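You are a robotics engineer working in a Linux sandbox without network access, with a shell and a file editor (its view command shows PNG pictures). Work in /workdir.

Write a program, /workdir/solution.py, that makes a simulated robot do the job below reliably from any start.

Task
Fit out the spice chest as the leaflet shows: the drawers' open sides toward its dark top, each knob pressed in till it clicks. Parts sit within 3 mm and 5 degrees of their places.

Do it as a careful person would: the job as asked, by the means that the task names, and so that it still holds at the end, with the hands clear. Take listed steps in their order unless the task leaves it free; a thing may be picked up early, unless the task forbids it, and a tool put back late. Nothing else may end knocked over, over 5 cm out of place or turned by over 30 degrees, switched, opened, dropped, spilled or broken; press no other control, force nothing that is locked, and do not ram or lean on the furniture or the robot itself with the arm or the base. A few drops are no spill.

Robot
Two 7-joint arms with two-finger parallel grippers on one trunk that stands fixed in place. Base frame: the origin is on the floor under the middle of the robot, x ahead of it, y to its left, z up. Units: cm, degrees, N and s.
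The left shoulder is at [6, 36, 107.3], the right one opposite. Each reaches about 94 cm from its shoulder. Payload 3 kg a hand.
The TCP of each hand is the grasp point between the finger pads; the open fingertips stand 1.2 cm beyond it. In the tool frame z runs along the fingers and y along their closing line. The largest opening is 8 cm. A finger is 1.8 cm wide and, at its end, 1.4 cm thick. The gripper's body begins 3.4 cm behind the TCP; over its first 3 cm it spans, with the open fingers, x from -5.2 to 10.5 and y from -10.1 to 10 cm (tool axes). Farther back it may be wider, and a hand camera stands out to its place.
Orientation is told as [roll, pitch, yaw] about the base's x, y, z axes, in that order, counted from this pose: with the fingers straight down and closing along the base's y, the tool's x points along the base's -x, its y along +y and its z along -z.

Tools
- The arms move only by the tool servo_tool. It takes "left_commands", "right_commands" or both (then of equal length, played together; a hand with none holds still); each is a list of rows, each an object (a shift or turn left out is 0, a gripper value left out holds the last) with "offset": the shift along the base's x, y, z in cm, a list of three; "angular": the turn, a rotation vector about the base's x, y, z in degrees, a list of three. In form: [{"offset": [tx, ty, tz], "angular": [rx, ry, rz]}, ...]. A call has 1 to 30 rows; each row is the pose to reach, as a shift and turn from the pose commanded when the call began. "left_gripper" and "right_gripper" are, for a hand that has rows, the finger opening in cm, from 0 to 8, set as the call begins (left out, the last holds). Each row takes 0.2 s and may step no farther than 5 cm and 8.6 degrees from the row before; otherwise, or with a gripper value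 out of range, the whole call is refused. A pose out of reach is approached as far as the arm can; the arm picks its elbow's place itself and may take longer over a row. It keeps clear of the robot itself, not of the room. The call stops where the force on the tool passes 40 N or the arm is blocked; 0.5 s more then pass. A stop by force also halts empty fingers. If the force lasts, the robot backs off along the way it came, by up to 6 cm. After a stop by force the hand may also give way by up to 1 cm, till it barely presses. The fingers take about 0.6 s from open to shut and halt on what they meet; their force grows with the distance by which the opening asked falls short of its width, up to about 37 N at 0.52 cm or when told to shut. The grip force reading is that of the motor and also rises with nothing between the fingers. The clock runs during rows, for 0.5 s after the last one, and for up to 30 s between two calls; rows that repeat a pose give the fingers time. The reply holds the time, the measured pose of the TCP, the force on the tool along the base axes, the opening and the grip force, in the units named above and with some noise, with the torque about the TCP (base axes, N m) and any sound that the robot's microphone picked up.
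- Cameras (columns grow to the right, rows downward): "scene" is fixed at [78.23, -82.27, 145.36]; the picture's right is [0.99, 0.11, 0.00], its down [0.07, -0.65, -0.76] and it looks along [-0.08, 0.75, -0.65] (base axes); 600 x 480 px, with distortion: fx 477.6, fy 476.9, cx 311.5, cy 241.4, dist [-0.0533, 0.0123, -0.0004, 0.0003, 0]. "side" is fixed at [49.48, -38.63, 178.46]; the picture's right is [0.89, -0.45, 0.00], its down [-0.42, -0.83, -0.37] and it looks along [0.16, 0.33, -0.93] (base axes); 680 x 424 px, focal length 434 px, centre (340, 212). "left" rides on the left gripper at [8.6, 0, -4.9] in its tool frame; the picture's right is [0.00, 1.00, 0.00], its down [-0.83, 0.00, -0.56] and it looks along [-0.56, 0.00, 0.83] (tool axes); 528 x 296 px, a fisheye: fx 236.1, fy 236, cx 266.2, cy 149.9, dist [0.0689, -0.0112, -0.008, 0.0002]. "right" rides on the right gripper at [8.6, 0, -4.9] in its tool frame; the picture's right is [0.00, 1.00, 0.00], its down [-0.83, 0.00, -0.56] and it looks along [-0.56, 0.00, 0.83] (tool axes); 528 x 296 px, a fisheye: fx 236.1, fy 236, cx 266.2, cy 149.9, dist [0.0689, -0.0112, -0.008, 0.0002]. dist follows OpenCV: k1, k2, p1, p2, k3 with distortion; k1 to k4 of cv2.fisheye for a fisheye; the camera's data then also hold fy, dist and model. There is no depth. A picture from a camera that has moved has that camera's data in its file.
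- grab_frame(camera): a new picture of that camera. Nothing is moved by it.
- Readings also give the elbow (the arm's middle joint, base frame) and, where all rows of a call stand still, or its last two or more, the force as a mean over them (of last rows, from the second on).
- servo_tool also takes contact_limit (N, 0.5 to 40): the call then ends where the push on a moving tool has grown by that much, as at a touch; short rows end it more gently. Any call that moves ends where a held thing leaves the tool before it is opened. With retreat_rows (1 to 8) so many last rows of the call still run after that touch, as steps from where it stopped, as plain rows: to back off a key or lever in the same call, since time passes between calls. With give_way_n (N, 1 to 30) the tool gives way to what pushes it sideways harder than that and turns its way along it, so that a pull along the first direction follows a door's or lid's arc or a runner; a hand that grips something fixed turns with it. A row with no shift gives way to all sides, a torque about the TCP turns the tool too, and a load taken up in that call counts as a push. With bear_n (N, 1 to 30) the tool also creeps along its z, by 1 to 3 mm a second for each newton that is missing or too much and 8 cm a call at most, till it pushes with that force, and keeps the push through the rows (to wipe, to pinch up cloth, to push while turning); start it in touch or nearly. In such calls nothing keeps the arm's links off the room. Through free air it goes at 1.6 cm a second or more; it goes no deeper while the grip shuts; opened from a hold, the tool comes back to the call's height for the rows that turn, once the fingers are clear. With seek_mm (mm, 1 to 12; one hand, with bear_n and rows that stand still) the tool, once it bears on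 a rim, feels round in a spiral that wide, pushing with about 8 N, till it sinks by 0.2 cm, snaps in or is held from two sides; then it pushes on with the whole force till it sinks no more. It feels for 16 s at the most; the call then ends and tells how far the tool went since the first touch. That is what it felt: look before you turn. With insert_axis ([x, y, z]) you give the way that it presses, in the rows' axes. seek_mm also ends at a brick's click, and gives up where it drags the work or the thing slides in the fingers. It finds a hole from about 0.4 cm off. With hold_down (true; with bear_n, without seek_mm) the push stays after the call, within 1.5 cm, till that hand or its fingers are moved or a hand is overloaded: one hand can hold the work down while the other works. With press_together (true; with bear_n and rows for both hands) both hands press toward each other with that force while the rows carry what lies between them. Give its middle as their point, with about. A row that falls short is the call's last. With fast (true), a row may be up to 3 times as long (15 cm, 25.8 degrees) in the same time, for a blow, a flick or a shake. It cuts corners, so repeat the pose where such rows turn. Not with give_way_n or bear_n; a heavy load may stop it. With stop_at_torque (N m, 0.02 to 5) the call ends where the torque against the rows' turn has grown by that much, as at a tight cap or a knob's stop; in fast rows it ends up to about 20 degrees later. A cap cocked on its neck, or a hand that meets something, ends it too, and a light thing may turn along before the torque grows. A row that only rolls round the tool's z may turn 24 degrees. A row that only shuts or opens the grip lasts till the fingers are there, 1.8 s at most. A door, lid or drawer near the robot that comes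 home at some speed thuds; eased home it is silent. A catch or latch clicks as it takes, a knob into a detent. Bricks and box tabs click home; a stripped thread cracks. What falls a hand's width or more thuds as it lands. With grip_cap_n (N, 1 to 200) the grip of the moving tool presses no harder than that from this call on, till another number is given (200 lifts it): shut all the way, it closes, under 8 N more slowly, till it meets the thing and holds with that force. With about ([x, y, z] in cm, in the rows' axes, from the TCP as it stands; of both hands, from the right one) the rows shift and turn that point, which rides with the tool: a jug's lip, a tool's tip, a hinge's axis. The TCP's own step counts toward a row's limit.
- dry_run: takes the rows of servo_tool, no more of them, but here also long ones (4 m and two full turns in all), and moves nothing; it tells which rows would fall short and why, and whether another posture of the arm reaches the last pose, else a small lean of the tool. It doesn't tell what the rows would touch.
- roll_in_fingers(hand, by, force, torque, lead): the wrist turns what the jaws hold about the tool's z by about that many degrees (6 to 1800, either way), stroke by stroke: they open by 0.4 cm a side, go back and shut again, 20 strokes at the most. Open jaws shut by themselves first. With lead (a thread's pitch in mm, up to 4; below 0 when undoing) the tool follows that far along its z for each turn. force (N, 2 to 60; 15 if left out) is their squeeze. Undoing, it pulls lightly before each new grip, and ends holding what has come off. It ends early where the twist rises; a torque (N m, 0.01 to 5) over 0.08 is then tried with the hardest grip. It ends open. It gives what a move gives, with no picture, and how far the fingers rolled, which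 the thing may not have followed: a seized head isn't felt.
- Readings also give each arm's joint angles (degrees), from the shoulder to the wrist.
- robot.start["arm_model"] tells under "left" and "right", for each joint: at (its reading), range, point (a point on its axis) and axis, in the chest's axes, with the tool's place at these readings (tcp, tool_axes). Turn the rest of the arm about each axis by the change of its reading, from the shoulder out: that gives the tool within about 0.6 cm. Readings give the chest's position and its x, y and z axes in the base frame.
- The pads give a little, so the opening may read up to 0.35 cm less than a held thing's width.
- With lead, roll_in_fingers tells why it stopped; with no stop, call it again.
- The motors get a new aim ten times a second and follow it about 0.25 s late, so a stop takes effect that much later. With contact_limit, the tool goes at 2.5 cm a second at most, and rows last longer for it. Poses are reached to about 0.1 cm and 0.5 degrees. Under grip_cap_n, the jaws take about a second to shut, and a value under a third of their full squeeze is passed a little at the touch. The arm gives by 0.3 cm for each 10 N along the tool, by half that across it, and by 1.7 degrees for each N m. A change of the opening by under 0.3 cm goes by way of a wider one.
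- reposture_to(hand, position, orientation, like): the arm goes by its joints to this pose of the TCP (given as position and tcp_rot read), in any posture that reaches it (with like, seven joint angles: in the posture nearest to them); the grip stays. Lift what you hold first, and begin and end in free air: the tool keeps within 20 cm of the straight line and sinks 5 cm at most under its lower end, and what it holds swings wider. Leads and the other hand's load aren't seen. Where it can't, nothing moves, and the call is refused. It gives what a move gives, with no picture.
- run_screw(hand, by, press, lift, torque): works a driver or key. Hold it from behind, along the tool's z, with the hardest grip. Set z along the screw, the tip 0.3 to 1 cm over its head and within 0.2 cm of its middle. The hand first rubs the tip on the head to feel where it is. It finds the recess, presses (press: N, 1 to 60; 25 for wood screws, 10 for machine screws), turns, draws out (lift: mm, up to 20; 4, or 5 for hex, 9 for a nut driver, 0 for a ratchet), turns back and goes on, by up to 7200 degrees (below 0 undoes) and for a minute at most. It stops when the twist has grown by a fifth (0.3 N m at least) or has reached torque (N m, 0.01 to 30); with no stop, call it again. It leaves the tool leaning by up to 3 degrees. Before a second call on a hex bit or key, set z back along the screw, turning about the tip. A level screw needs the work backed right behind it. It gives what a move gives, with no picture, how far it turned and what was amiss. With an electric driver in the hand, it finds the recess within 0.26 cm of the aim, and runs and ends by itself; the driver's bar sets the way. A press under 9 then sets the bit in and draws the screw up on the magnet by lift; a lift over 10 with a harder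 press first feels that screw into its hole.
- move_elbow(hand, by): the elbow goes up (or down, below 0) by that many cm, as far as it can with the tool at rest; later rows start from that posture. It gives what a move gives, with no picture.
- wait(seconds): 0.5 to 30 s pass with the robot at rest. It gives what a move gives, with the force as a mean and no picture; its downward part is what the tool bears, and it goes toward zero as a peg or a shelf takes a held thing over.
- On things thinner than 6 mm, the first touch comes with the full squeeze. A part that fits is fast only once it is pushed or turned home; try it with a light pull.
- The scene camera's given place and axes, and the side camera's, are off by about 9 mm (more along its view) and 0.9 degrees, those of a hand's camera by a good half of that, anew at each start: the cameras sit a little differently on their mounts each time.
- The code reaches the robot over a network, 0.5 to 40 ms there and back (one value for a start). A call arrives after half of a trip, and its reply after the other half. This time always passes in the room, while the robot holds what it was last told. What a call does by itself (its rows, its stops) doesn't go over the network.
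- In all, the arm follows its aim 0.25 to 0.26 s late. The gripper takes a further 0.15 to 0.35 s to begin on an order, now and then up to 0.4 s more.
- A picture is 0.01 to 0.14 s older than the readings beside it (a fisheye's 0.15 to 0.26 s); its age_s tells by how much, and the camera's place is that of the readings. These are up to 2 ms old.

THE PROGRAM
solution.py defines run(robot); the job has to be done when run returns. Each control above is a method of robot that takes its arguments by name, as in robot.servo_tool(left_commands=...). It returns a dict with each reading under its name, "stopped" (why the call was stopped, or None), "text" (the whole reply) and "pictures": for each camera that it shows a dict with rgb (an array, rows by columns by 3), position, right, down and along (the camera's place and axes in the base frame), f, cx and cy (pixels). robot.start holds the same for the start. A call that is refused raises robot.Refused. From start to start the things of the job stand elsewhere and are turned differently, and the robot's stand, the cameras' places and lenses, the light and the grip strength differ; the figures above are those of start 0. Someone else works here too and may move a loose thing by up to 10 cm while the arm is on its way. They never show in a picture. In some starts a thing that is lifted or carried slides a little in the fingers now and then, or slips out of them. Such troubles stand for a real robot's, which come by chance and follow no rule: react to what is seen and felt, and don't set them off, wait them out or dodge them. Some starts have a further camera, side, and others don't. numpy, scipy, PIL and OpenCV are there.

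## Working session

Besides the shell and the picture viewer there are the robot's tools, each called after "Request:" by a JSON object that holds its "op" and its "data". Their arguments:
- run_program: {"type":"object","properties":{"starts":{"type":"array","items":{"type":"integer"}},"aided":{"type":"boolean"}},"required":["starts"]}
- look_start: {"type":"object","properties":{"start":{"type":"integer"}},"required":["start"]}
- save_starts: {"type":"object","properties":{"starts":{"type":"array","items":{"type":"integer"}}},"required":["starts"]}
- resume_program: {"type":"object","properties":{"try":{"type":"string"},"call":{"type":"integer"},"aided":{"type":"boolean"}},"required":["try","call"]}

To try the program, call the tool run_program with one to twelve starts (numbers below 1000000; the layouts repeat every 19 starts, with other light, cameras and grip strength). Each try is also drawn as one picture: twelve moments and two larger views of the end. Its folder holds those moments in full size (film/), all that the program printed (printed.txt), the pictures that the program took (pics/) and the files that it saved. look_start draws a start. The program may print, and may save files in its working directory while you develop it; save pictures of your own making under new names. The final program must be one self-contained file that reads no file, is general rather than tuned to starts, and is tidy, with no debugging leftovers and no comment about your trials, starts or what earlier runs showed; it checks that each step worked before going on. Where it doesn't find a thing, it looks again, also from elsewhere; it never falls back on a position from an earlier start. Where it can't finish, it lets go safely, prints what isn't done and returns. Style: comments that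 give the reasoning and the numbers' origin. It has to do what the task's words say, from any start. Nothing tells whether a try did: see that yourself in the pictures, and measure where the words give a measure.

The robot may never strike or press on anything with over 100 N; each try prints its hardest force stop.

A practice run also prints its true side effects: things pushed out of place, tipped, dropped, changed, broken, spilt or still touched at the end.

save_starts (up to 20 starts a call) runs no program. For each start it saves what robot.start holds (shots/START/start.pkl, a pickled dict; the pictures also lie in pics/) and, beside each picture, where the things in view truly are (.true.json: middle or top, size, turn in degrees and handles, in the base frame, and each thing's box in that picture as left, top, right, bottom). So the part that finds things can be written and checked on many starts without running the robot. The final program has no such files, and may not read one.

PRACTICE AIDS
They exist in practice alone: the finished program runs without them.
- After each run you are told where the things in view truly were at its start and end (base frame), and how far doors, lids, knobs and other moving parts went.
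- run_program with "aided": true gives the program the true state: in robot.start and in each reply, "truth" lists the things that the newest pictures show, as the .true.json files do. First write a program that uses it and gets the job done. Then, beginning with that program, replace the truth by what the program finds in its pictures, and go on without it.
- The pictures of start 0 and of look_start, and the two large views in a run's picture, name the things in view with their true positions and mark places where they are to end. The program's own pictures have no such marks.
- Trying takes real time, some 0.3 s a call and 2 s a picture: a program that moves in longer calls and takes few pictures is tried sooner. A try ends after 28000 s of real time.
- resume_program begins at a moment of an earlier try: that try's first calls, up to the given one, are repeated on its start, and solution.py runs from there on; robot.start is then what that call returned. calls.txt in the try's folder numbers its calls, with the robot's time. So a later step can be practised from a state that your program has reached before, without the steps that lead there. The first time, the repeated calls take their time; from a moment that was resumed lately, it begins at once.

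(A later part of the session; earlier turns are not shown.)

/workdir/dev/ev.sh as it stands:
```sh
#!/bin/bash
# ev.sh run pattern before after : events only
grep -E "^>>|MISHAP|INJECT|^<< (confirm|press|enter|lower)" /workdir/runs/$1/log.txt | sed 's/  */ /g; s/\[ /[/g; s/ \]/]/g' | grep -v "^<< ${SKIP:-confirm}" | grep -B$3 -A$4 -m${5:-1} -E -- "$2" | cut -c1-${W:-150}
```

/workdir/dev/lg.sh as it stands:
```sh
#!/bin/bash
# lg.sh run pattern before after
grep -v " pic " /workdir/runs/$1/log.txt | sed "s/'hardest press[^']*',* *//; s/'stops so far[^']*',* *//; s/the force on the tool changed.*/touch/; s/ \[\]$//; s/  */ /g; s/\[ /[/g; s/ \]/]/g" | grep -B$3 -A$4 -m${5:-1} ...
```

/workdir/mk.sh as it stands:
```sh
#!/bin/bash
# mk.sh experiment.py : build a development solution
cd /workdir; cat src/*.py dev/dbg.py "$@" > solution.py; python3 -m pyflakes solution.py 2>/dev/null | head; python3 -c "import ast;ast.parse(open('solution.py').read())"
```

View /workdir/runs/019_start60/film.png

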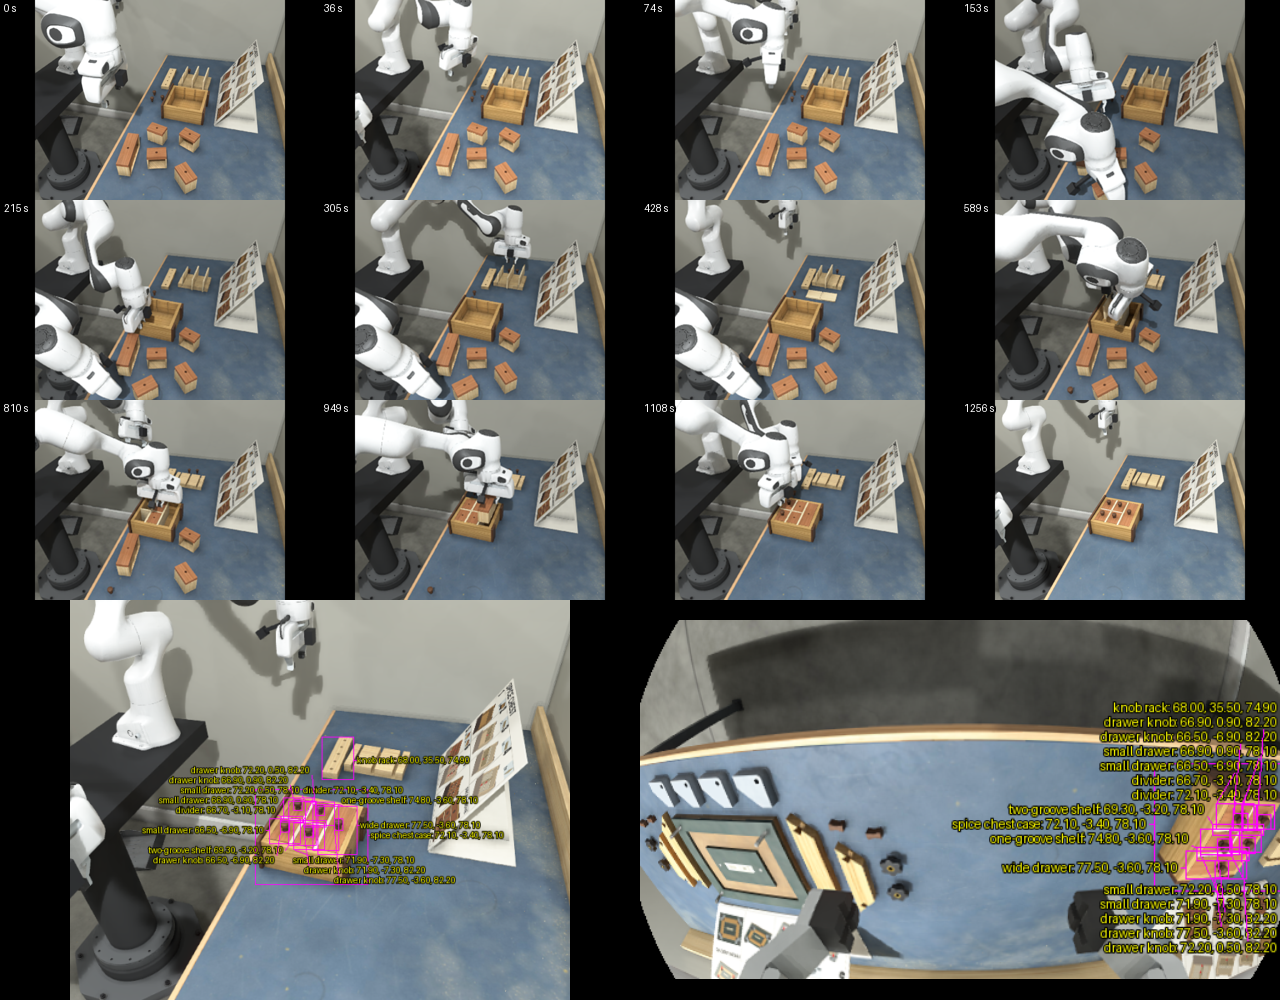

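```bash
cd /workdir && ./mk.sh && cp -r src old/src_020
```

```text
(no output)
```

Request:
{"op": "run_program", "data": {"starts": [68,69,70,71,72,73,74,75,161,76]}}

```text
start 68: the program ran to its end; ended at 768 s after 524 calls; force stops 0; side effects: none; picture: runs/020_start68/film.png
truly, at the start (base frame, cm): spice chest case middle [64.9, 1.3, 78.1], turned 77.0 degrees; one-groove shelf middle [89.5, 25.6, 78.2], turned -100.0 degrees; two-groove shelf middle [83.6, 26.7, 78.2], turned -100.0 degrees; divider middle [78.2, 31.0, 78.2], turned -100.0 degrees; divider middle [77.1, 24.5, 78.2], turned -100.0 degrees; wide drawer middle [71.0, -28.7, 77.5], turned 6.0 degrees; small drawer middle [83.0, -43.8, 77.5], turned 144.0 degrees; small drawer middle [67.6, -39.8, 77.5], turned 41.0 degrees; small drawer middle [71.4, -18.5, 77.5], turned -102.0 degrees; small drawer middle [86.6, -30.5, 77.5], turned -36.0 degrees; drawer knob middle [75.2, 40.8, 75.5], turned -133.0 degrees; drawer knob middle [56.8, 18.6, 75.5], turned -86.0 degrees; drawer knob middle [66.4, 40.8, 75.5], turned 18.0 degrees; drawer knob middle [71.2, 28.9, 75.5], turned 171.0 degrees; drawer knob middle [67.4, 17.4, 75.5], turned 166.0 degrees; knob rack middle [63.0, 25.5, 74.9], turned -90.0 degrees
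truly, at the end (base frame, cm): spice chest case middle [65.0, 1.4, 78.1], turned 77.0 degrees; one-groove shelf middle [67.6, 0.7, 78.1], turned 77.0 degrees; two-groove shelf middle [62.3, 2.0, 78.1], turned -103.0 degrees; divider middle [59.7, 2.6, 78.1], turned -13.0 degrees; divider middle [65.0, 1.4, 78.1], turned -13.0 degrees; wide drawer middle [71.0, -28.9, 77.5], turned 4.0 degrees; small drawer middle [65.9, 5.3, 78.1], turned 77.0 degrees; small drawer middle [64.0, -2.4, 78.1], turned 77.0 degrees; small drawer middle [69.3, -17.9, 77.5], turned -82.0 degrees; small drawer middle [68.1, -43.9, 76.2], turned 0.0 degrees; drawer knob middle [75.2, 40.8, 75.5], turned -133.0 degrees; drawer knob middle [56.8, 18.6, 75.5], turned -86.0 degrees; drawer knob middle [66.4, 40.8, 75.5], turned 18.0 degrees; drawer knob middle [80.1, 48.0, 75.5], turned -119.0 degrees; drawer knob middle [67.4, 17.4, 75.5], turned 166.0 degrees; knob rack middle [63.0, 25.5, 74.9], turned -90.0 degrees
Trouble: the small drawer slipped out of the fingers.
Trouble: the small drawer slipped out of the fingers.
Trouble: the fingers did not get the small drawer.
Trouble: the fingers did not get the small drawer.
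Trouble: the fingers did not get the small drawer.
Trouble: the left hand did not arrive: no way is free.
Trouble: the left hand did not arrive: no way is free.
Trouble: the left hand did not arrive: no way is free.
Not fitted: wide drawer, small drawer, small drawer, knob, knob, knob, knob, knob.

start 69: the program ran to its end; ended at 1055 s after 720 calls; force stops 0; side effects: none; picture: runs/020_start69/film.png
truly, at the start (base frame, cm): spice chest case middle [74.5, 4.5, 78.1], turned 80.0 degrees; one-groove shelf middle [86.2, 29.7, 78.2], turned -121.0 degrees; two-groove shelf middle [81.1, 32.8, 78.2], turned -121.0 degrees; divider middle [77.7, 38.7, 78.2], turned -121.0 degrees; divider middle [74.3, 33.1, 78.2], turned -121.0 degrees; wide drawer middle [70.4, -36.8, 77.5], turned -90.0 degrees; small drawer middle [77.3, -18.8, 77.5], turned 85.0 degrees; small drawer middle [62.5, -14.5, 77.5], turned 37.0 degrees; small drawer middle [86.6, -12.9, 77.5], turned -112.0 degrees; small drawer middle [94.1, -29.6, 77.5], turned 168.0 degrees; drawer knob middle [88.9, 12.9, 75.5], turned 145.0 degrees; drawer knob middle [59.8, 0.6, 75.5], turned -44.0 degrees; drawer knob middle [70.2, 49.3, 75.5], turned 63.0 degrees; drawer knob middle [55.2, 29.9, 75.5], turned 81.0 degrees; drawer knob middle [78.5, 19.2, 75.5], turned 44.0 degrees; knob rack middle [63.0, 30.5, 74.9], turned -90.0 degrees
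truly, at the end (base frame, cm): spice chest case middle [70.8, 2.8, 78.1], turned 79.0 degrees; one-groove shelf middle [73.4, 2.3, 78.1], turned 79.0 degrees; two-groove shelf middle [68.1, 3.3, 78.1], turned 79.0 degrees; divider middle [70.8, 2.8, 78.1], turned 169.0 degrees; divider middle [65.4, 3.8, 78.1], turned 169.0 degrees; wide drawer middle [76.0, 1.7, 78.1], turned 79.0 degrees; small drawer middle [70.1, -1.1, 78.1], turned 79.0 degrees; small drawer middle [71.5, 6.7, 78.1], turned 79.0 degrees; small drawer middle [64.7, -0.2, 78.1], turned 79.0 degrees; small drawer middle [66.2, 7.7, 78.1], turned 79.0 degrees; drawer knob middle [70.1, -1.1, 82.2], turned 167.0 degrees; drawer knob middle [66.2, 7.7, 82.2], turned -75.0 degrees; drawer knob middle [76.0, 1.7, 82.2], turned 6.0 degrees; drawer knob middle [64.7, -0.2, 82.2], turned -4.0 degrees; drawer knob middle [71.5, 6.7, 82.2], turned 159.0 degrees; knob rack middle [63.0, 30.5, 74.9], turned -90.0 degrees
Trouble: the wide drawer is not where it was.
The chest is fitted out.

start 70: the program ran to its end; ended at 1191 s after 810 calls; force stops 0; side effects: none; picture: runs/020_start70/film.png
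truly, at the start (base frame, cm): spice chest case middle [76.3, -5.8, 78.1], turned 90.0 degrees; one-groove shelf middle [84.3, 24.9, 78.2], turned -87.0 degrees; two-groove shelf middle [78.4, 24.6, 78.2], turned -87.0 degrees; divider middle [72.2, 27.5, 78.2], turned -87.0 degrees; divider middle [72.6, 20.9, 78.2], turned -87.0 degrees; wide drawer middle [62.3, -20.8, 77.5], turned -90.0 degrees; small drawer middle [69.5, 9.2, 77.5], turned 171.0 degrees; small drawer middle [79.2, -41.5, 77.5], turned -91.0 degrees; small drawer middle [76.9, -23.0, 77.5], turned 176.0 degrees; small drawer middle [92.2, -34.4, 77.5], turned -160.0 degrees; drawer knob middle [56.6, 28.5, 75.5], turned -17.0 degrees; drawer knob middle [56.6, 2.2, 75.5], turned 76.0 degrees; drawer knob middle [84.3, 37.1, 75.5], turned -171.0 degrees; drawer knob middle [76.8, 8.8, 75.5], turned -78.0 degrees; drawer knob middle [60.4, 12.1, 75.5], turned 73.0 degrees; knob rack middle [63.0, 25.5, 74.9], turned -90.0 degrees
truly, at the end (base frame, cm): spice chest case middle [71.6, -6.3, 78.1], turned 91.0 degrees; one-groove shelf middle [74.3, -6.2, 78.1], turned 91.0 degrees; two-groove shelf middle [68.9, -6.4, 78.1], turned -89.0 degrees; divider middle [66.2, -6.5, 78.1], turned 2.0 degrees; divider middle [71.6, -6.3, 78.1], turned -179.0 degrees; wide drawer middle [77.0, -6.1, 78.1], turned 91.0 degrees; small drawer middle [71.5, -2.3, 78.1], turned 91.0 degrees; small drawer middle [66.3, -10.5, 78.1], turned 91.0 degrees; small drawer middle [71.7, -10.2, 78.1], turned 91.0 degrees; small drawer middle [66.1, -2.6, 78.1], turned 92.0 degrees; drawer knob middle [66.3, -10.5, 82.2], turned -63.0 degrees; drawer knob middle [71.5, -2.3, 82.2], turned 94.0 degrees; drawer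 knob middle [71.7, -10.2, 82.2], turned -118.0 degrees; drawer knob middle [66.1, -2.6, 82.2], turned -18.0 degrees; drawer knob middle [77.0, -6.1, 82.2], turned 11.0 degrees; knob rack middle [63.0, 25.5, 74.9], turned -90.0 degrees
Trouble: the small drawer slipped out of the fingers.
Trouble: the knob slipped out of the fingers.
Trouble: something is under the knob.
The chest is fitted out.

start 71: the program ran to its end; ended at 1226 s after 801 calls; force stops 0; side effects: none; picture: runs/020_start71/film.png
truly, at the start (base frame, cm): spice chest case middle [69.3, -3.1, 78.1], turned 88.0 degrees; one-groove shelf middle [87.4, 25.7, 78.2], turned -86.0 degrees; two-groove shelf middle [81.5, 25.3, 78.2], turned -86.0 degrees; divider middle [75.3, 28.2, 78.2], turned -86.0 degrees; divider middle [75.7, 21.6, 78.2], turned -86.0 degrees; wide drawer middle [70.7, -20.4, 77.5], turned 164.0 degrees; small drawer middle [67.4, -30.5, 77.5], turned 73.0 degrees; small drawer middle [86.1, -7.7, 77.5], turned -21.0 degrees; small drawer middle [77.2, -41.5, 77.5], turned 66.0 degrees; small drawer middle [95.8, -29.6, 77.5], turned 115.0 degrees; drawer knob middle [76.4, 43.4, 75.5], turned -154.0 degrees; drawer knob middle [61.1, 9.9, 75.5], turned -80.0 degrees; drawer knob middle [56.1, 17.2, 75.5], turned 102.0 degrees; drawer knob middle [74.0, 15.2, 75.5], turned 32.0 degrees; drawer knob middle [83.3, 38.9, 75.5], turned 22.0 degrees; knob rack middle [63.0, 25.5, 74.9], turned -90.0 degrees
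truly, at the end (base frame, cm): spice chest case middle [69.4, -10.1, 78.1], turned 88.0 degrees; one-groove shelf middle [72.1, -10.2, 78.1], turned 88.0 degrees; two-groove shelf middle [66.8, -10.0, 78.1], turned -92.0 degrees; divider middle [69.5, -10.1, 78.1], turned -3.0 degrees; divider middle [64.0, -9.9, 78.1], turned -2.0 degrees; wide drawer middle [74.9, -10.2, 78.1], turned 88.0 degrees; small drawer middle [69.6, -6.2, 78.1], turned 88.0 degrees; small drawer middle [64.2, -5.9, 78.1], turned 88.0 degrees; small drawer middle [69.3, -14.0, 78.1], turned 88.0 degrees; small drawer middle [63.9, -13.8, 78.1], turned 88.0 degrees; drawer knob middle [76.4, 43.4, 75.5], turned -154.0 degrees; drawer knob middle [61.1, 9.9, 75.5], turned -80.0 degrees; drawer knob middle [64.2, -5.9, 82.2], turned 31.0 degrees; drawer knob middle [74.0, 15.2, 75.5], turned 32.0 degrees; drawer knob middle [83.3, 38.9, 75.5], turned 22.0 degrees; knob rack middle [63.0, 25.5, 74.9], turned -90.0 degrees
Trouble: the divider slipped out of the fingers.
Trouble: the small drawer slipped out of the fingers.
Trouble: the small drawer slipped out of the fingers.
Trouble: the knob slipped out of the fingers.
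Trouble: the left hand did not arrive: out of reach.
Trouble: the left hand did not arrive: out of reach.
Trouble: the left hand did not arrive: out of reach.
Trouble: the left hand did not arrive: out of reach.
Trouble: the left hand did not arrive: out of reach.
Trouble: the left hand did not arrive: out of reach.
Trouble: the left hand did not arrive: out of reach.
Trouble: the left hand did not arrive: out of reach.
Not fitted: knob, knob, knob, knob.

start 72: the program ran to its end; ended at 1044 s after 713 calls; force stops 0; side effects: none; picture: runs/020_start72/film.png
truly, at the start (base frame, cm): spice chest case middle [78.8, 2.9, 78.1], turned 178.0 degrees; one-groove shelf middle [87.0, 26.9, 78.2], turned -105.0 degrees; two-groove shelf middle [81.2, 28.5, 78.2], turned -105.0 degrees; divider middle [76.3, 33.3, 78.2], turned -105.0 degrees; divider middle [74.5, 26.9, 78.2], turned -105.0 degrees; wide drawer middle [61.3, -30.9, 77.5], turned -73.0 degrees; small drawer middle [74.7, -25.7, 77.5], turned 99.0 degrees; small drawer middle [65.6, -14.1, 77.5], turned 78.0 degrees; small drawer middle [83.9, -18.8, 77.5], turned 70.0 degrees; small drawer middle [74.6, -46.9, 77.5], turned -6.0 degrees; drawer knob middle [60.8, 11.8, 75.5], turned -107.0 degrees; drawer knob middle [57.3, -8.6, 75.5], turned -29.0 degrees; drawer knob middle [89.2, 16.0, 75.5], turned 96.0 degrees; drawer knob middle [65.1, -5.4, 75.5], turned 105.0 degrees; drawer knob middle [63.6, 0.8, 75.5], turned -173.0 degrees; knob rack middle [63.0, 25.5, 74.9], turned -90.0 degrees
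truly, at the end (base frame, cm): spice chest case middle [70.9, 2.7, 78.1], turned 178.0 degrees; one-groove shelf middle [71.0, 5.4, 78.1], turned 178.0 degrees; two-groove shelf middle [70.8, 0.0, 78.1], turned -2.0 degrees; divider middle [70.9, 2.7, 78.1], turned -92.0 degrees; divider middle [70.7, -2.7, 78.1], turned -92.0 degrees; wide drawer middle [71.0, 8.1, 78.1], turned 178.0 degrees; small drawer middle [66.9, 2.8, 78.1], turned 178.0 degrees; small drawer middle [74.8, 2.6, 78.1], turned 178.0 degrees; small drawer middle [74.6, -2.8, 78.1], turned 178.0 degrees; small drawer middle [66.8, -2.6, 78.1], turned 178.0 degrees; drawer knob middle [71.0, 8.1, 82.2], turned -101.0 degrees; drawer knob middle [74.8, 2.6, 82.2], turned -43.0 degrees; drawer knob middle [66.8, -2.6, 82.2], turned 54.0 degrees; drawer knob middle [66.9, 2.8, 82.2], turned 131.0 degrees; drawer knob middle [74.6, -2.8, 82.2], turned -113.0 degrees; knob rack middle [63.0, 25.5, 74.9], turned -90.0 degrees
Trouble: the wide drawer is not where it was.
The chest is fitted out.

start 73: the program ran to its end; ended at 948 s after 649 calls; force stops 0; side effects: none; picture: runs/020_start73/film.png
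truly, at the start (base frame, cm): spice chest case middle [80.2, -9.4, 78.1], turned -3.0 degrees; one-groove shelf middle [85.0, 20.5, 78.2], turned -90.0 degrees; two-groove shelf middle [79.0, 20.5, 78.2], turned -90.0 degrees; divider middle [73.0, 23.8, 78.2], turned -90.0 degrees; divider middle [73.0, 17.2, 78.2], turned -90.0 degrees; wide drawer middle [63.2, -36.7, 77.5], turned -100.0 degrees; small drawer middle [64.7, -15.4, 77.5], turned -85.0 degrees; small drawer middle [89.1, -41.7, 77.5], turned -48.0 degrees; small drawer middle [75.0, -38.0, 77.5], turned -104.0 degrees; small drawer middle [75.9, -25.2, 77.5], turned -20.0 degrees; drawer knob middle [66.2, 4.9, 75.5], turned -172.0 degrees; drawer knob middle [70.8, 5.4, 75.5], turned -107.0 degrees; drawer knob middle [59.1, 34.1, 75.5], turned -59.0 degrees; drawer knob middle [93.3, 29.6, 75.5], turned -72.0 degrees; drawer knob middle [80.7, 9.0, 75.5], turned -19.0 degrees; knob rack middle [63.0, 20.5, 74.9], turned -90.0 degrees
truly, at the end (base frame, cm): spice chest case middle [70.1, -8.5, 78.1], turned -3.0 degrees; one-groove shelf middle [70.0, -11.3, 78.1], turned -3.0 degrees; two-groove shelf middle [70.3, -5.8, 78.1], turned -3.0 degrees; divider middle [70.1, -8.5, 78.1], turned -93.0 degrees; divider middle [70.4, -3.1, 78.1], turned -93.0 degrees; wide drawer middle [69.9, -14.0, 78.1], turned -3.0 degrees; small drawer middle [66.3, -8.4, 78.1], turned -3.0 degrees; small drawer middle [74.4, -3.3, 78.1], turned -3.0 degrees; small drawer middle [74.0, -8.8, 78.1], turned -3.0 degrees; small drawer middle [66.5, -3.0, 78.1], turned -3.0 degrees; drawer knob middle [66.5, -3.0, 82.2], turned 33.0 degrees; drawer knob middle [69.9, -14.0, 82.2], turned -50.0 degrees; drawer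 knob middle [66.3, -8.4, 82.2], turned -76.0 degrees; drawer knob middle [74.0, -8.8, 82.2], turned -97.0 degrees; drawer knob middle [74.4, -3.3, 82.2], turned 7.0 degrees; knob rack middle [63.0, 20.5, 74.9], turned -90.0 degrees
The chest is fitted out.

start 74: the program ran to its end; ended at 969 s after 652 calls; force stops 0; side effects: none; picture: runs/020_start74/film.png
truly, at the start (base frame, cm): spice chest case middle [75.6, 1.9, 78.1], turned 92.0 degrees; one-groove shelf middle [88.8, 27.8, 78.2], turned -95.0 degrees; two-groove shelf middle [82.9, 28.4, 78.2], turned -95.0 degrees; divider middle [77.2, 32.2, 78.2], turned -95.0 degrees; divider middle [76.6, 25.7, 78.2], turned -95.0 degrees; wide drawer middle [62.9, -24.4, 77.5], turned -96.0 degrees; small drawer middle [76.3, -14.1, 77.5], turned 132.0 degrees; small drawer middle [65.7, -38.0, 77.5], turned -167.0 degrees; small drawer middle [73.8, -32.0, 77.5], turned -86.0 degrees; small drawer middle [89.4, -28.9, 77.5], turned -112.0 degrees; drawer knob middle [67.1, 39.7, 75.5], turned -62.0 degrees; drawer knob middle [56.7, 36.5, 75.5], turned -178.0 degrees; drawer knob middle [61.6, 7.3, 75.5], turned -127.0 degrees; drawer knob middle [58.6, 42.2, 75.5], turned -100.0 degrees; drawer knob middle [59.6, -9.3, 75.5], turned 1.0 degrees; knob rack middle [63.0, 25.5, 74.9], turned -90.0 degrees
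truly, at the end (base frame, cm): spice chest case middle [69.6, 1.7, 78.1], turned 91.0 degrees; one-groove shelf middle [72.3, 1.8, 78.1], turned 91.0 degrees; two-groove shelf middle [66.9, 1.6, 78.1], turned -89.0 degrees; divider middle [69.6, 1.7, 78.1], turned 1.0 degrees; divider middle [64.2, 1.6, 78.1], turned -179.0 degrees; wide drawer middle [75.0, 1.8, 78.1], turned 91.0 degrees; small drawer middle [69.8, -2.3, 78.1], turned 91.0 degrees; small drawer middle [64.2, 5.6, 78.1], turned 91.0 degrees; small drawer middle [69.5, 5.6, 78.1], turned 91.0 degrees; small drawer middle [64.3, -2.4, 78.1], turned 91.0 degrees; drawer knob middle [69.8, -2.3, 82.2], turned -136.0 degrees; drawer knob middle [69.5, 5.6, 82.2], turned 142.0 degrees; drawer knob middle [75.0, 1.8, 82.2], turned -174.0 degrees; drawer knob middle [64.3, -2.4, 82.2], turned -178.0 degrees; drawer knob middle [64.2, 5.6, 82.2], turned -78.0 degrees; knob rack middle [63.0, 25.5, 74.9], turned -90.0 degrees
The chest is fitted out.

start 75: the program ran to its end; ended at 866 s after 578 calls; force stops 0; side effects: none; picture: runs/020_start75/film.png
truly, at the start (base frame, cm): spice chest case middle [79.0, 10.3, 78.1], turned -119.0 degrees; one-groove shelf middle [84.5, 38.1, 78.2], turned -92.0 degrees; two-groove shelf middle [78.5, 38.3, 78.2], turned -92.0 degrees; divider middle [72.6, 41.8, 78.2], turned -92.0 degrees; divider middle [72.4, 35.2, 78.2], turned -92.0 degrees; wide drawer middle [59.6, 15.5, 77.5], turned -98.0 degrees; small drawer middle [73.2, -26.2, 77.5], turned -75.0 degrees; small drawer middle [86.3, -24.6, 77.5], turned -71.0 degrees; small drawer middle [84.3, -9.0, 77.5], turned -16.0 degrees; small drawer middle [67.0, -7.6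, 77.5], turned 176.0 degrees; drawer knob middle [67.9, 26.9, 75.5], turned -85.0 degrees; drawer knob middle [90.8, 30.1, 75.5], turned 171.0 degrees; drawer knob middle [57.1, 30.7, 75.5], turned 138.0 degrees; drawer knob middle [55.7, 34.6, 75.5], turned 175.0 degrees; drawer knob middle [56.5, 46.0, 75.5], turned 35.0 degrees; knob rack middle [63.0, 35.5, 74.9], turned -90.0 degrees
truly, at the end (base frame, cm): spice chest case middle [69.7, 0.9, 78.1], turned -123.0 degrees; one-groove shelf middle [67.4, 2.3, 78.1], turned -123.0 degrees; two-groove shelf middle [71.9, -0.6, 78.1], turned -123.0 degrees; divider middle [69.7, 0.8, 78.1], turned -33.0 degrees; divider middle [74.2, -2.1, 78.1], turned -33.0 degrees; wide drawer middle [62.1, -24.0, 77.5], turned -90.0 degrees; small drawer middle [71.8, 4.1, 78.1], turned -123.0 degrees; small drawer middle [90.9, -26.0, 76.2], turned -166.0 degrees; small drawer middle [72.1, -5.4, 78.1], turned -123.0 degrees; small drawer middle [67.6, -2.5, 78.1], turned -123.0 degrees; drawer knob middle [67.9, 26.9, 75.5], turned -85.0 degrees; drawer knob middle [90.8, 30.1, 75.5], turned 171.0 degrees; drawer knob middle [57.1, 30.7, 75.5], turned 138.0 degrees; drawer knob middle [55.7, 34.6, 75.5], turned 175.0 degrees; drawer knob middle [56.5, 46.0, 75.5], turned 35.0 degrees; knob rack middle [63.0, 35.5, 74.9], turned -90.0 degrees
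Trouble: the lower shelf slipped out of the fingers.
Trouble: the small drawer is the other way round.
Trouble: the small drawer is the other way round.
Trouble: the small drawer is the other way round.
Trouble: the small drawer is the other way round.
Trouble: the small drawer is the other way round.
Trouble: the small drawer is the other way round.
Trouble: the small drawer is the other way round.
Trouble: the small drawer is the other way round.
Not fitted: wide drawer, small drawer, knob, knob, knob, knob, knob.

start 161: the program ran to its end; ended at 933 s after 633 calls; force stops 0; side effects: none; picture: runs/020_start161/film.png
truly, at the start (base frame, cm): spice chest case middle [74.3, 4.1, 78.1], turned 93.0 degrees; one-groove shelf middle [82.8, 37.2, 78.2], turned -106.0 degrees; two-groove shelf middle [77.1, 38.9, 78.2], turned -106.0 degrees; divider middle [72.2, 43.7, 78.2], turned -106.0 degrees; divider middle [70.4, 37.4, 78.2], turned -106.0 degrees; wide drawer middle [85.4, -17.7, 77.5], turned 99.0 degrees; small drawer middle [56.7, 7.0, 77.5], turned 112.0 degrees; small drawer middle [70.1, -13.0, 77.5], turned -5.0 degrees; small drawer middle [69.0, -24.6, 77.5], turned 70.0 degrees; small drawer middle [83.3, -35.9, 77.5], turned -142.0 degrees; drawer knob middle [63.6, 48.8, 75.5], turned 178.0 degrees; drawer knob middle [59.0, 14.3, 75.5], turned 113.0 degrees; drawer knob middle [75.1, 26.9, 75.5], turned -54.0 degrees; drawer knob middle [54.4, 20.6, 75.5], turned -167.0 degrees; drawer knob middle [65.4, 52.6, 75.5], turned -170.0 degrees; knob rack middle [63.0, 35.5, 74.9], turned -90.0 degrees
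truly, at the end (base frame, cm): spice chest case middle [70.0, 1.6, 78.1], turned 93.0 degrees; one-groove shelf middle [72.7, 1.7, 78.1], turned 93.0 degrees; two-groove shelf middle [67.3, 1.4, 78.1], turned -87.0 degrees; divider middle [70.0, 1.6, 78.1], turned -177.0 degrees; divider middle [64.7, 1.3, 78.1], turned 2.0 degrees; wide drawer middle [75.4, 1.8, 78.1], turned 93.0 degrees; small drawer middle [70.2, -2.4, 78.1], turned 93.0 degrees; small drawer middle [64.8, -2.7, 78.1], turned 93.0 degrees; small drawer middle [69.8, 5.6, 78.1], turned 93.0 degrees; small drawer middle [64.5, 5.2, 78.1], turned 92.0 degrees; drawer knob middle [64.8, -2.7, 82.2], turned 107.0 degrees; drawer knob middle [70.2, -2.4, 82.2], turned 69.0 degrees; drawer knob middle [75.4, 1.8, 82.2], turned -123.0 degrees; drawer knob middle [69.8, 5.6, 82.2], turned 130.0 degrees; drawer knob middle [64.5, 5.2, 82.2], turned 148.0 degrees; knob rack middle [63.0, 35.5, 74.9], turned -90.0 degrees
The chest is fitted out.

start 76: the program ran to its end; ended at 968 s after 660 calls; force stops 0; side effects: none; picture: runs/020_start76/film.png
truly, at the start (base frame, cm): spice chest case middle [80.1, -10.1, 78.1], turned 95.0 degrees; one-groove shelf middle [82.4, 23.2, 78.2], turned -90.0 degrees; two-groove shelf middle [76.4, 23.1, 78.2], turned -90.0 degrees; divider middle [70.4, 26.4, 78.2], turned -90.0 degrees; divider middle [70.4, 19.8, 78.2], turned -90.0 degrees; wide drawer middle [59.5, -34.0, 77.5], turned 73.0 degrees; small drawer middle [61.0, -18.3, 77.5], turned 1.0 degrees; small drawer middle [82.4, -45.1, 77.5], turned -171.0 degrees; small drawer middle [59.9, -1.0, 77.5], turned 84.0 degrees; small drawer middle [77.2, -29.3, 77.5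], turned 60.0 degrees; drawer knob middle [77.7, 6.0, 75.5], turned -40.0 degrees; drawer knob middle [85.4, 34.2, 75.5], turned -104.0 degrees; drawer knob middle [57.3, 21.3, 75.5], turned -143.0 degrees; drawer knob middle [70.8, 5.1, 75.5], turned 107.0 degrees; drawer knob middle [85.6, 11.9, 75.5], turned 97.0 degrees; knob rack middle [63.0, 20.5, 74.9], turned -90.0 degrees
truly, at the end (base frame, cm): spice chest case middle [68.1, -9.8, 78.1], turned 95.0 degrees; one-groove shelf middle [70.8, -9.6, 78.1], turned 95.0 degrees; two-groove shelf middle [65.4, -10.1, 78.1], turned -85.0 degrees; divider middle [62.8, -10.3, 78.1], turned -175.0 degrees; divider middle [68.1, -9.8, 78.1], turned -175.0 degrees; wide drawer middle [73.5, -9.3, 78.1], turned 95.0 degrees; small drawer middle [62.4, -6.5, 78.1], turned 95.0 degrees; small drawer middle [63.1, -14.2, 78.1], turned 95.0 degrees; small drawer middle [67.7, -5.9, 78.1], turned 95.0 degrees; small drawer middle [68.5, -13.8, 78.1], turned 95.0 degrees; drawer knob middle [67.7, -5.9, 82.2], turned 14.0 degrees; drawer knob middle [68.5, -13.8, 82.2], turned -113.0 degrees; drawer knob middle [63.1, -14.2, 82.2], turned 162.0 degrees; drawer knob middle [62.4, -6.5, 82.2], turned 154.0 degrees; drawer knob middle [73.5, -9.3, 82.2], turned 25.0 degrees; knob rack middle [63.0, 20.5, 74.9], turned -90.0 degrees
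The chest is fitted out.
```

```bash
cd /workdir && W=175 dev/ev.sh 020_start68 "MISHAP" 4 60 1; grep STOCK runs/020_start68/log.txt | tail -5 | cut -c1-200
```

```text
<< press right small drawer@[64. -2.4 78.2] = 
>> advance small drawer
>> grasp right small drawer@[86.6 -30.5 77.6] cost 1.0 w 4.5 at [85.9 -29.95 80.8] [-5. -6. -37.]
>> insert right [-3.95 5.4 0.58]
!! MISHAP insert the small drawer slipped out of the fingers [86.1 -29.81 77.51]
>> review [86.1 -29.81 77.51]
>> advance small drawer
>> hand_over small drawer@[76.6 -20.9 76.3]
>> grasp right small drawer@[76.6 -20.9 76.3] cost 14.5 w 7.1 at [76.26 -23.42 78.72] [7. -1. -98.]
!! MISHAP hand_over the small drawer slipped out of the fingers [76.63 -20.93 76.27]
>> review [76.63 -20.93 76.27]
>> advance small drawer
>> hand_over small drawer@[76.6 -21.5 76.3]
>> grasp right small drawer@[76.6 -21.5 76.3] cost 10.0 w 7.1 at [76.18 -23.98 78.32] [-0. -0. 81.]
!! MISHAP grasp the fingers did not get the small drawer [76.47 -21.57 76.26]
>> review [76.47 -21.57 76.26]
>> advance small drawer
>> hand_over small drawer@[76.5 -21.5 76.3]
>> grasp right small drawer@[76.5 -21.5 76.3] cost 11.5 w 7.1 at [76.12 -23.95 78.32] [-0. 0. 81.]
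!! MISHAP grasp the fingers did not get the small drawer [76.46 -21.58 76.26]
>> review [76.46 -21.58 76.26]
>> advance small drawer
>> hand_over small drawer@[76.5 -21.5 76.3]
>> grasp right small drawer@[76.5 -21.5 76.3] cost 13.0 w 7.1 at [76.14 -23.98 78.32] [-0. 0. 81.]
!! MISHAP grasp the fingers did not get the small drawer [76.46 -21.58 76.26]
>> review [76.46 -21.58 76.26]
>> advance small drawer
>> hand_over small drawer@[76.5 -21.5 76.3]
>> grasp right small drawer@[76.5 -21.5 76.3] cost 13.3 w 7.1 at [76.14 -23.98 78.72] [7. -1. -99.]
!! MISHAP hand_over the left hand did not arrive: no way is free None
>> advance small drawer
>> hand_over small drawer@[68.6 -7.8 89.5]
!! MISHAP hand_over the left hand did not arrive: no way is free None
>> advance small drawer
>> hand_over small drawer@[68.6 -7.8 89.5]
!! MISHAP hand_over the left hand did not arrive: no way is free None
>> put_down right [68. -40.4 76.26]
STOCK  c(64.9,1.4,77) wd(71.1,-28.6,6)[-4.  4.] sd(69.4,-17.9,-83)[-3.  3.] sd(76.6,-20.9,172,t90)[ 0. 21.] r(63.1,25.6,90) r(79.6,26.9,80) k(66.5,40.9,-11) k(75.3,40.9,6) k(80.2,48.1,45) k(56.9,18.6,
STOCK  c(64.9,1.4,77) wd(71.1,-28.8,4)[-4. 10.] sd(69.4,-17.9,-83)[-3.  6.] sd(76.6,-21.5,171,t90)[ 0. 15.] r(63.1,25.6,90) r(79.6,26.9,80) k(66.5,40.9,-11) k(75.3,40.9,6) k(80.2,48.1,45) k(56.9,18.6,
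STOCK  c(64.9,1.4,77) wd(71.0,-28.9,4)[-4. 13.] sd(69.3,-17.9,-83)[-3.  6.] sd(76.5,-21.5,171,t90)[ 0. 21.] r(63.1,25.6,90) r(79.6,26.9,80) k(66.5,40.9,-11) k(75.3,40.9,6) k(80.2,48.1,45) k(56.9,18.6,
STOCK  c(64.9,1.4,77) wd(71.1,-28.9,4)[-4. 16.] sd(69.3,-17.9,-82)[-3.  6.] sd(76.5,-21.5,171,t90)[ 0. 27.] r(63.1,25.6,90) r(79.6,26.9,80) k(66.5,40.9,-11) k(75.3,40.9,6) k(80.2,48.1,45) k(56.9,18.6,
STOCK  c(64.9,1.4,77) wd(71.0,-28.9,4)[-4. 19.] sd(69.3,-17.9,-83)[-3.  6.] sd(76.5,-21.5,171,t90)[ 0. 33.] r(63.1,25.6,90) r(79.6,26.9,80) k(66.5,40.9,-11) k(75.3,40.9,6) k(80.2,48.1,45) k(56.9,18.6,
```

```bash
cd /workdir && W=185 dev/lg.sh 020_start68 "MISHAP insert" 5 0 1; W=185 dev/lg.sh 020_start68 "grasp right small drawer@\[76" 0 14 5 | grep -v "confirm \(rack\|rest\|knob\|case\)" | head -90
```

```text
<< confirm small drawer@[86.6 -30.5 77.6] = 0.58 moved [-0. -0.03] 0.2
#373 533.6 r n1 {'gripper': 0.0} [85.9 -29.95 80.79] [0.1 -7.5 -37.] F [0.1 0.5 -0.9] o 4.48 
#374 535.1 r n5 [85.94 -29.91 83.36] [0.1 -7.5 -37.] F [-0.2 -0.5 -0.3] o 4.48 
>> insert right [-3.95 5.4 0.58]
#375 537.3 r n15 [81.15 -24.82 92.15] [-0.4 -6. -16.4] F [-0.5 0.9 0.8] o 0.0 ['stopped in row 8 (right hand): the held thing left the tool; the commanded pose is now the measured one']
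!! MISHAP insert the small drawer slipped out of the fingers [86.1 -29.81 77.51]
>> grasp right small drawer@[76.6 -20.9 76.3] cost 14.5 w 7.1 at [76.26 -23.42 78.72] [7. -1. -98.]
#407 591.0 r n15 {'gripper': 8.0} [72.71 -23.22 86.39] [9.1 5.4 -60.1] F [-0.3 -0.6 -0.1] o 7.99 
#408 591.8 r n0 {'by': 20} [72.71 -23.24 86.42] [9.2 5.4 -60.] F [-1.6 -0.8 0.5] o 7.99 ['right hand out of reach, approached as far as the arm can: row 1']
#409 593.5 r n6 [76.14 -23.38 85.65] [-0.1 7.6 -98.4] F [-0.5 0. 0.2] o 7.99 
#410 594.5 r n0 {'by': 20} [76.14 -23.42 85.68] [0. 7.6 -98.2] F [-0.5 0. -0.4] o 7.99 ['right hand out of reach, approached as far as the arm can: row 1']
<< confirm small drawer@[76.6 -21. 76.3] = 0.60 moved [-0.05 -0.01] -0.2
#413 597.0 r n4 [76.21 -23.5 81.29] [-0.1 7.6 -98.8] F [-0.3 0.5 0.] o 7.99 
#415 599.9 r n7 {'t_limit': 5} [76.26 -23.37 78.8] [-0.1 7.6 -98.8] F [-0.6 -0.1 0.1] o 7.99 
<< confirm small drawer@[76.6 -20.9 76.3] = 0.47 moved [0.06 0.03] 0.3
#418 602.7 r n1 {'gripper': 0.0} [76.26 -23.37 78.81] [-0.1 7.6 -98.8] F [0.2 -0.2 -0.4] o 7.09 
#419 604.2 r n5 [76.13 -23.43 81.33] [-0.1 7.6 -98.8] F [-0.5 -0.1 0.5] o 6.08 
!! MISHAP hand_over the small drawer slipped out of the fingers [76.63 -20.93 76.27]
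>> review [76.63 -20.93 76.27]
#420 606.4 r n8 {'gripper': 8.0} [72.99 -14.88 99.29] [0. 4. -59.7] F [0.3 -0.4 -0.1] o 7.99 
#423 611.0 r n15 {'gripper': 8.0} [71.17 -25.57 99.31] [0.1 3.9 40.4] F [-0.3 0. -0.8] o 7.99 
--
>> grasp right small drawer@[76.6 -21.5 76.3] cost 10.0 w 7.1 at [76.18 -23.98 78.32] [-0. -0. 81.]
#438 642.5 r n7 {'gripper': 8.0} [76.16 -24.03 85.32] [-0.1 0.1 81.4] F [0.2 0.6 0.4] o 7.99 
<< confirm small drawer@[76.5 -21.6 76.3] = 0.73 moved [-0.09 -0.06] -0.1
#441 644.9 r n4 [76.19 -24.04 80.94] [-0.1 0.1 81.6] F [0.2 -0.1 -0.3] o 7.99 
#443 647.9 r n7 {'t_limit': 5} [76.16 -24.05 78.27] [-0.1 0.1 81.6] F [1. 0. 0.9] o 7.99 
<< confirm small drawer@[76.5 -21.6 76.3] = 0.00 moved [0. 0.] 0.0
#446 650.0 r n3 [76.17 -24.09 83.26] [-0.1 0.1 81.6] F [0.3 0.5 0.7] o 7.99 
!! MISHAP grasp the fingers did not get the small drawer [76.47 -21.57 76.26]
>> review [76.47 -21.57 76.26]
#447 653.6 r n15 {'gripper': 8.0} [73.86 -17.77 95.19] [2.1 2.1 -19.5] F [0.7 -0.1 -0.7] o 7.99 
#448 655.3 r n6 [72.91 -15.21 99.32] [0. 4.1 -60.] F [-0.5 -0.3 -0.3] o 7.99 
#451 660.0 r n15 {'gripper': 8.0} [72.89 -26.72 99.4] [-0.1 3.3 48.8] F [0.4 -0.1 0.] o 7.99 
#452 660.9 r n2 [72.87 -27.89 99.35] [0.1 3.9 59.8] F [-0.5 -0.6 -0.7] o 7.99 
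<< confirm wide drawer@[71. -28.9 77.6] = 0.74 moved [-0.03 -0.02] -0.2
<< confirm small drawer@[69.3 -17.9 77.6] = 0.92 moved [-0.04 -0.02] -0.1
--
>> grasp right small drawer@[76.5 -21.5 76.3] cost 11.5 w 7.1 at [76.12 -23.95 78.32] [-0. 0. 81.]
#455 666.9 r n5 {'gripper': 8.0} [76.01 -24.04 85.25] [0.2 -0.1 81.] F [-0.1 0.3 0.4] o 7.99 
<< confirm small drawer@[76.5 -21.6 76.3] = 0.74 moved [-0.02 -0.11] 0.4
#458 669.3 r n4 [76.06 -23.97 80.8] [0.3 0. 81.5] F [-0.1 0.1 0.8] o 7.99 
#460 672.2 r n7 {'t_limit': 5} [76.14 -24.07 78.36] [0.3 0. 81.4] F [-1.1 -0.2 0.8] o 7.99 
<< confirm small drawer@[76.5 -21.6 76.3] = 0.00 moved [0. 0.] 0.0
#463 674.4 r n3 [76.11 -24.08 83.37] [0.1 -0.1 81.4] F [0.4 0.3 -0.2] o 7.99 
!! MISHAP grasp the fingers did not get the small drawer [76.46 -21.58 76.26]
>> review [76.46 -21.58 76.26]
#464 678.0 r n15 {'gripper': 8.0} [71.6 -18.06 97.05] [1.1 3.4 -21.4] F [0.1 -0.4 -0.8] o 7.99 
#465 679.1 r n3 [70.81 -16.89 99.37] [0.1 3.8 -40.3] F [-0.7 0. 0.1] o 7.99 
#468 683.8 r n15 {'gripper': 8.0} [72.82 -27.82 99.37] [-0.1 3.8 59.9] F [0.1 -0.2 -0.4] o 7.99 
<< confirm wide drawer@[71.1 -28.9 77.6] = 0.77 moved [0.02 -0.02] -0.0
<< confirm small drawer@[69.3 -17.9 77.6] = 0.87 moved [0.03 0.01] 0.5
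<< confirm small drawer@[76.5 -21.5 76.3] = 0.70 moved [0.05 0.08] -0.3
--
>> grasp right small drawer@[76.5 -21.5 76.3] cost 13.0 w 7.1 at [76.14 -23.98 78.32] [-0. 0. 81.]
#471 690.2 r n5 {'gripper': 8.0} [76.2 -23.93 85.56] [-0.1 0.2 81.4] F [0.4 0.5 -0.8] o 7.99 
<< confirm small drawer@[76.5 -21.6 76.3] = 0.68 moved [-0.05 -0.08] 0.3
#474 692.7 r n4 [76.19 -24.02 80.96] [0. 0.1 81.3] F [0.4 0. -0.5] o 7.99 
#476 694.4 r n1 [76.12 -24.06 80.96] [-0.1 0.1 81.3] F [0.6 0.5 0.5] o 7.99 
#478 697.4 r n7 {'t_limit': 5} [76.13 -24.12 78.22] [0. 0.1 81.3] F [-0.5 0.6 -0.3] o 7.99 
<< confirm small drawer@[76.5 -21.6 76.3] = 0.00 moved [0. 0.] 0.0
#481 699.5 r n3 [75.99 -24.18 83.16] [0. 0.1 81.3] F [-0.2 0.3 -0.1] o 7.99 
!! MISHAP grasp the fingers did not get the small drawer [76.46 -21.58 76.26]
>> review [76.46 -21.58 76.26]
#482 703.3 r n15 {'gripper': 8.0} [73.76 -17.82 95.14] [1.7 1.9 -18.8] F [0.1 -0.6 -0.2] o 7.99 
#483 704.1 r n0 {'by': 20} [73.76 -17.8 95.13] [1.7 1.9 -18.7] F [-0.5 0.1 -0.1] o 7.99 ['right hand out of reach, approached as far as the arm can: row 1']
#484 705.8 r n6 [72.8 -15.33 99.34] [0.1 3.9 -59.9] F [0.1 -0.2 -0.9] o 7.99 
#485 706.6 r n0 {'by': 20} [72.8 -15.33 99.31] [0.1 3.9 -59.7] F [0.4 -0.9 0.5] o 7.99 ['right hand out of reach, approached as far as the arm can: row 1']
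#488 711.3 r n15 {'gripper': 8.0} [70.9 -26.3 99.4] [-0.2 4. 39.9] F [0.5 0.3 -0.6] o 7.99 
--
>> grasp right small drawer@[76.5 -21.5 76.3] cost 13.3 w 7.1 at [76.14 -23.98 78.72] [7. -1. -99.]
#491 720.2 r n15 {'gripper': 8.0} [74.98 -24.58 88.93] [2.3 4.6 -65.8] F [0.8 -1. 0.2] o 7.99 
#492 721.2 r n0 {'by': 20} [74.9 -24.56 88.91] [2.2 4.5 -65.5] F [0.5 0.2 -0.1] o 7.99 ['right hand out of reach, approached as far as the arm can: row 1']
#493 722.8 r n5 [76.13 -23.99 85.65] [0. 7.7 -98.7] F [-0.5 0.7 -0.3] o 7.99 
#494 723.9 r n0 {'by': 20} [76.11 -24.04 85.64] [0.1 7.6 -98.5] F [-0.2 -0.6 0.4] o 7.99 ['right hand out of reach, approached as far as the arm can: row 1']
<< confirm small drawer@[76.5 -21.5 76.3] = 0.59 moved [0.02 0.] -0.2
#497 726.4 r n4 [76.16 -23.98 81.33] [0.1 7.7 -98.5] F [0.1 -0.3 0.4] o 7.99 
#499 729.3 r n7 {'t_limit': 5} [76.16 -23.95 78.74] [0.1 7.7 -98.5] F [-1. 0.3 -0.4] o 7.99 
<< confirm small drawer@[76.5 -21.5 76.3] = 0.44 moved [0.01 -0.03] 0.4
#502 732.1 r n1 {'gripper': 0.0} [76.15 -23.95 78.75] [0.1 7.6 -98.5] F [0.2 -0.5 0.5] o 7.07 
#503 733.7 r n5 [76.21 -24.02 81.2] [0.1 7.6 -98.5] F [-0.7 0.4 -0.5] o 7.07 
#504 737.3 r n15 [71.38 -10.87 89.83] [-1.7 43.2 -48.] F [0.1 0. -0.7] o 7.07 
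#505 738.0 r n1 [71.09 -10.2 89.95] [0. 44.8 -45.] F [0.1 0.3 0.1] o 7.07 
#506 738.8 r n0 {'by': 20} [71.09 -10.23 89.94] [0. 44.8 -45.1] F [-0.3 0.1 -0.3] o 7.07 ['right hand out of reach, approached as far as the arm can: row 1']
!! MISHAP hand_over the left hand did not arrive: no way is free None
```

```bash
cd /workdir && W=175 dev/ev.sh 020_start71 "MISHAP" 1 12 4 | tail -62; W=230 dev/lg.sh 020_start71 "did not arrive" 7 4 1
```

```text
>> insert left [-0. 5.4 0.58]
!! MISHAP insert the divider slipped out of the fingers [67.51 10.41 77.5]
>> review [67.51 10.41 77.5]
>> advance divider
>> hand_over divider@[69.3 10.4 74.3]
>> drag divider@[69.3 10.4 74.3]
>> uncover divider@[69.3 10.4 74.3]
>> grasp right wide drawer@[70.6 -20.3 77.6] cost 1.0 w 4.5 at [70.62 -20.32 80.4] [-0. 0. -16.]
>> put_down right [66. -48. 74.]
>> advance divider
>> hand_over divider@[69.3 10.4 74.3]
>> drag divider@[69.3 10.4 74.3]
>> uncover divider@[69.3 10.4 74.3]
>> slide case@[69.1 -3. 78.1] [0. -7. 0.]
--
>> insert right [-3.95 5.4 0.58]
!! MISHAP insert the small drawer slipped out of the fingers [85.33 -8.03 78.57]
>> review [85.33 -8.03 78.57]
>> advance small drawer
>> grasp right small drawer@[89.2 -1.3 77.6] cost 6.5 w 4.5 at [86.59 -1.81 81.2] [5. -30. 190.]
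>> insert right [-3.95 5.4 0.58]
!! MISHAP insert the small drawer slipped out of the fingers [89.14 -1.37 77.82]
>> review [89.14 -1.37 77.82]
>> advance small drawer
>> hand_over small drawer@[86.9 -14.4 76.3]
>> grasp right small drawer@[86.9 -14.4 76.3] cost 6.3 w 6.8 at [89.51 -13.83 77.92] [5. -22. 192.]
>> put_down right [81.6 -32. 76.26]
>> advance small drawer
>> grasp right small drawer@[78. -32. 76.3] cost 8.5 w 7.1 at [75.2 -32.01 76.26] [0. -45. 180.]
>> put_down right [78. -32. 74.]
>> advance small drawer
>> grasp right small drawer@[77.9 -32. 77.6] cost 0.5 w 4.5 at [77.94 -32.04 80.8] [0. -0. 90.]
>> insert right [3.95 5.4 0.58]
<< enter right 7.00 0 = True 
--
>> insert right [-0. -5.4 6.68]
!! MISHAP insert the knob slipped out of the fingers [65.82 2.87 75.5]
>> review [65.82 2.87 75.5]
>> advance knob
>> hand_over knob@[68.7 8.2 74.8]
>> grasp left knob@[68.7 8.2 74.8] cost 5.9 w 1.8 at [68.33 7.87 75.66] [-15. 16. 43.]
>> put_down left [69.46 42. 74.4]
>> advance knob
>> grasp left knob@[68. 41.9 74.8] cost 6.9 w 1.8 at [66.82 41.91 75.6] [0. -31. -179.]
>> insert left [3.95 5.4 6.68]
<< enter left 0.90 0 = True 
<< lower left True = True 
<< press left knob@[64.3 -5.9 82.2] = 
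>> advance knob
#787 1200.1 l n11 {'t_limit': 8} [63.48 -5.76 85.2] [0. -45.4 -2.6] F [-0.3 0.5 -0.1] o 0.0 ["stopped in row 10 (left hand): touch
#788 1200.8 l n1 [63.46 -5.64 89.08] [0. -45.4 -2.6] F [0.6 0.1 -0.2] o 0.0 
<< press left knob@[64.3 -5.9 82.2] = 
>> advance knob
>> grasp left knob@[83.3 38.9 75.5] cost 0.4 w 1.8 at [83.27 38.92 76.75] [0. -0. -96.]
#789 1203.9 l n15 {'gripper': 3.3} [69.77 8.83 87.21] [16.6 -26.6 -36.8] F [0.7 0.4 0.2] o 3.31 ['left hand out of reach, approached as far as the arm can: row 7 (row 7: joint 5, 6 at its end (1 is at the shoulder); short by 1.7 c
#790 1204.8 l n13 [70.18 10.35 87.07] [17.1 -25.2 -39.5] F [-0.2 -0.7 0.1] o 3.31 ['left hand out of reach, approached as far as the arm can: row 2 (row 2: joint 5, 6 at its end (1 is at the shoulder); short by 2.9 cm and 6.0 degr
!! MISHAP grasp the left hand did not arrive: out of reach None
>> advance knob
>> grasp left knob@[83.3 38.9 75.5] cost 0.4 w 1.8 at [83.27 38.92 76.75] [0. -0. -96.]
#791 1207.0 l n13 {'gripper': 3.3} [70.55 11.61 86.79] [17.5 -24.1 -42.] F [0.3 0.4 -0.1] o 3.31 ['left hand out of reach, approached as far as the arm can: row 2 (row 2: joint 5, 6 at its end (1 is at the shoulder); short by 2.7 
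!! MISHAP grasp the left hand did not arrive: out of reach None
```

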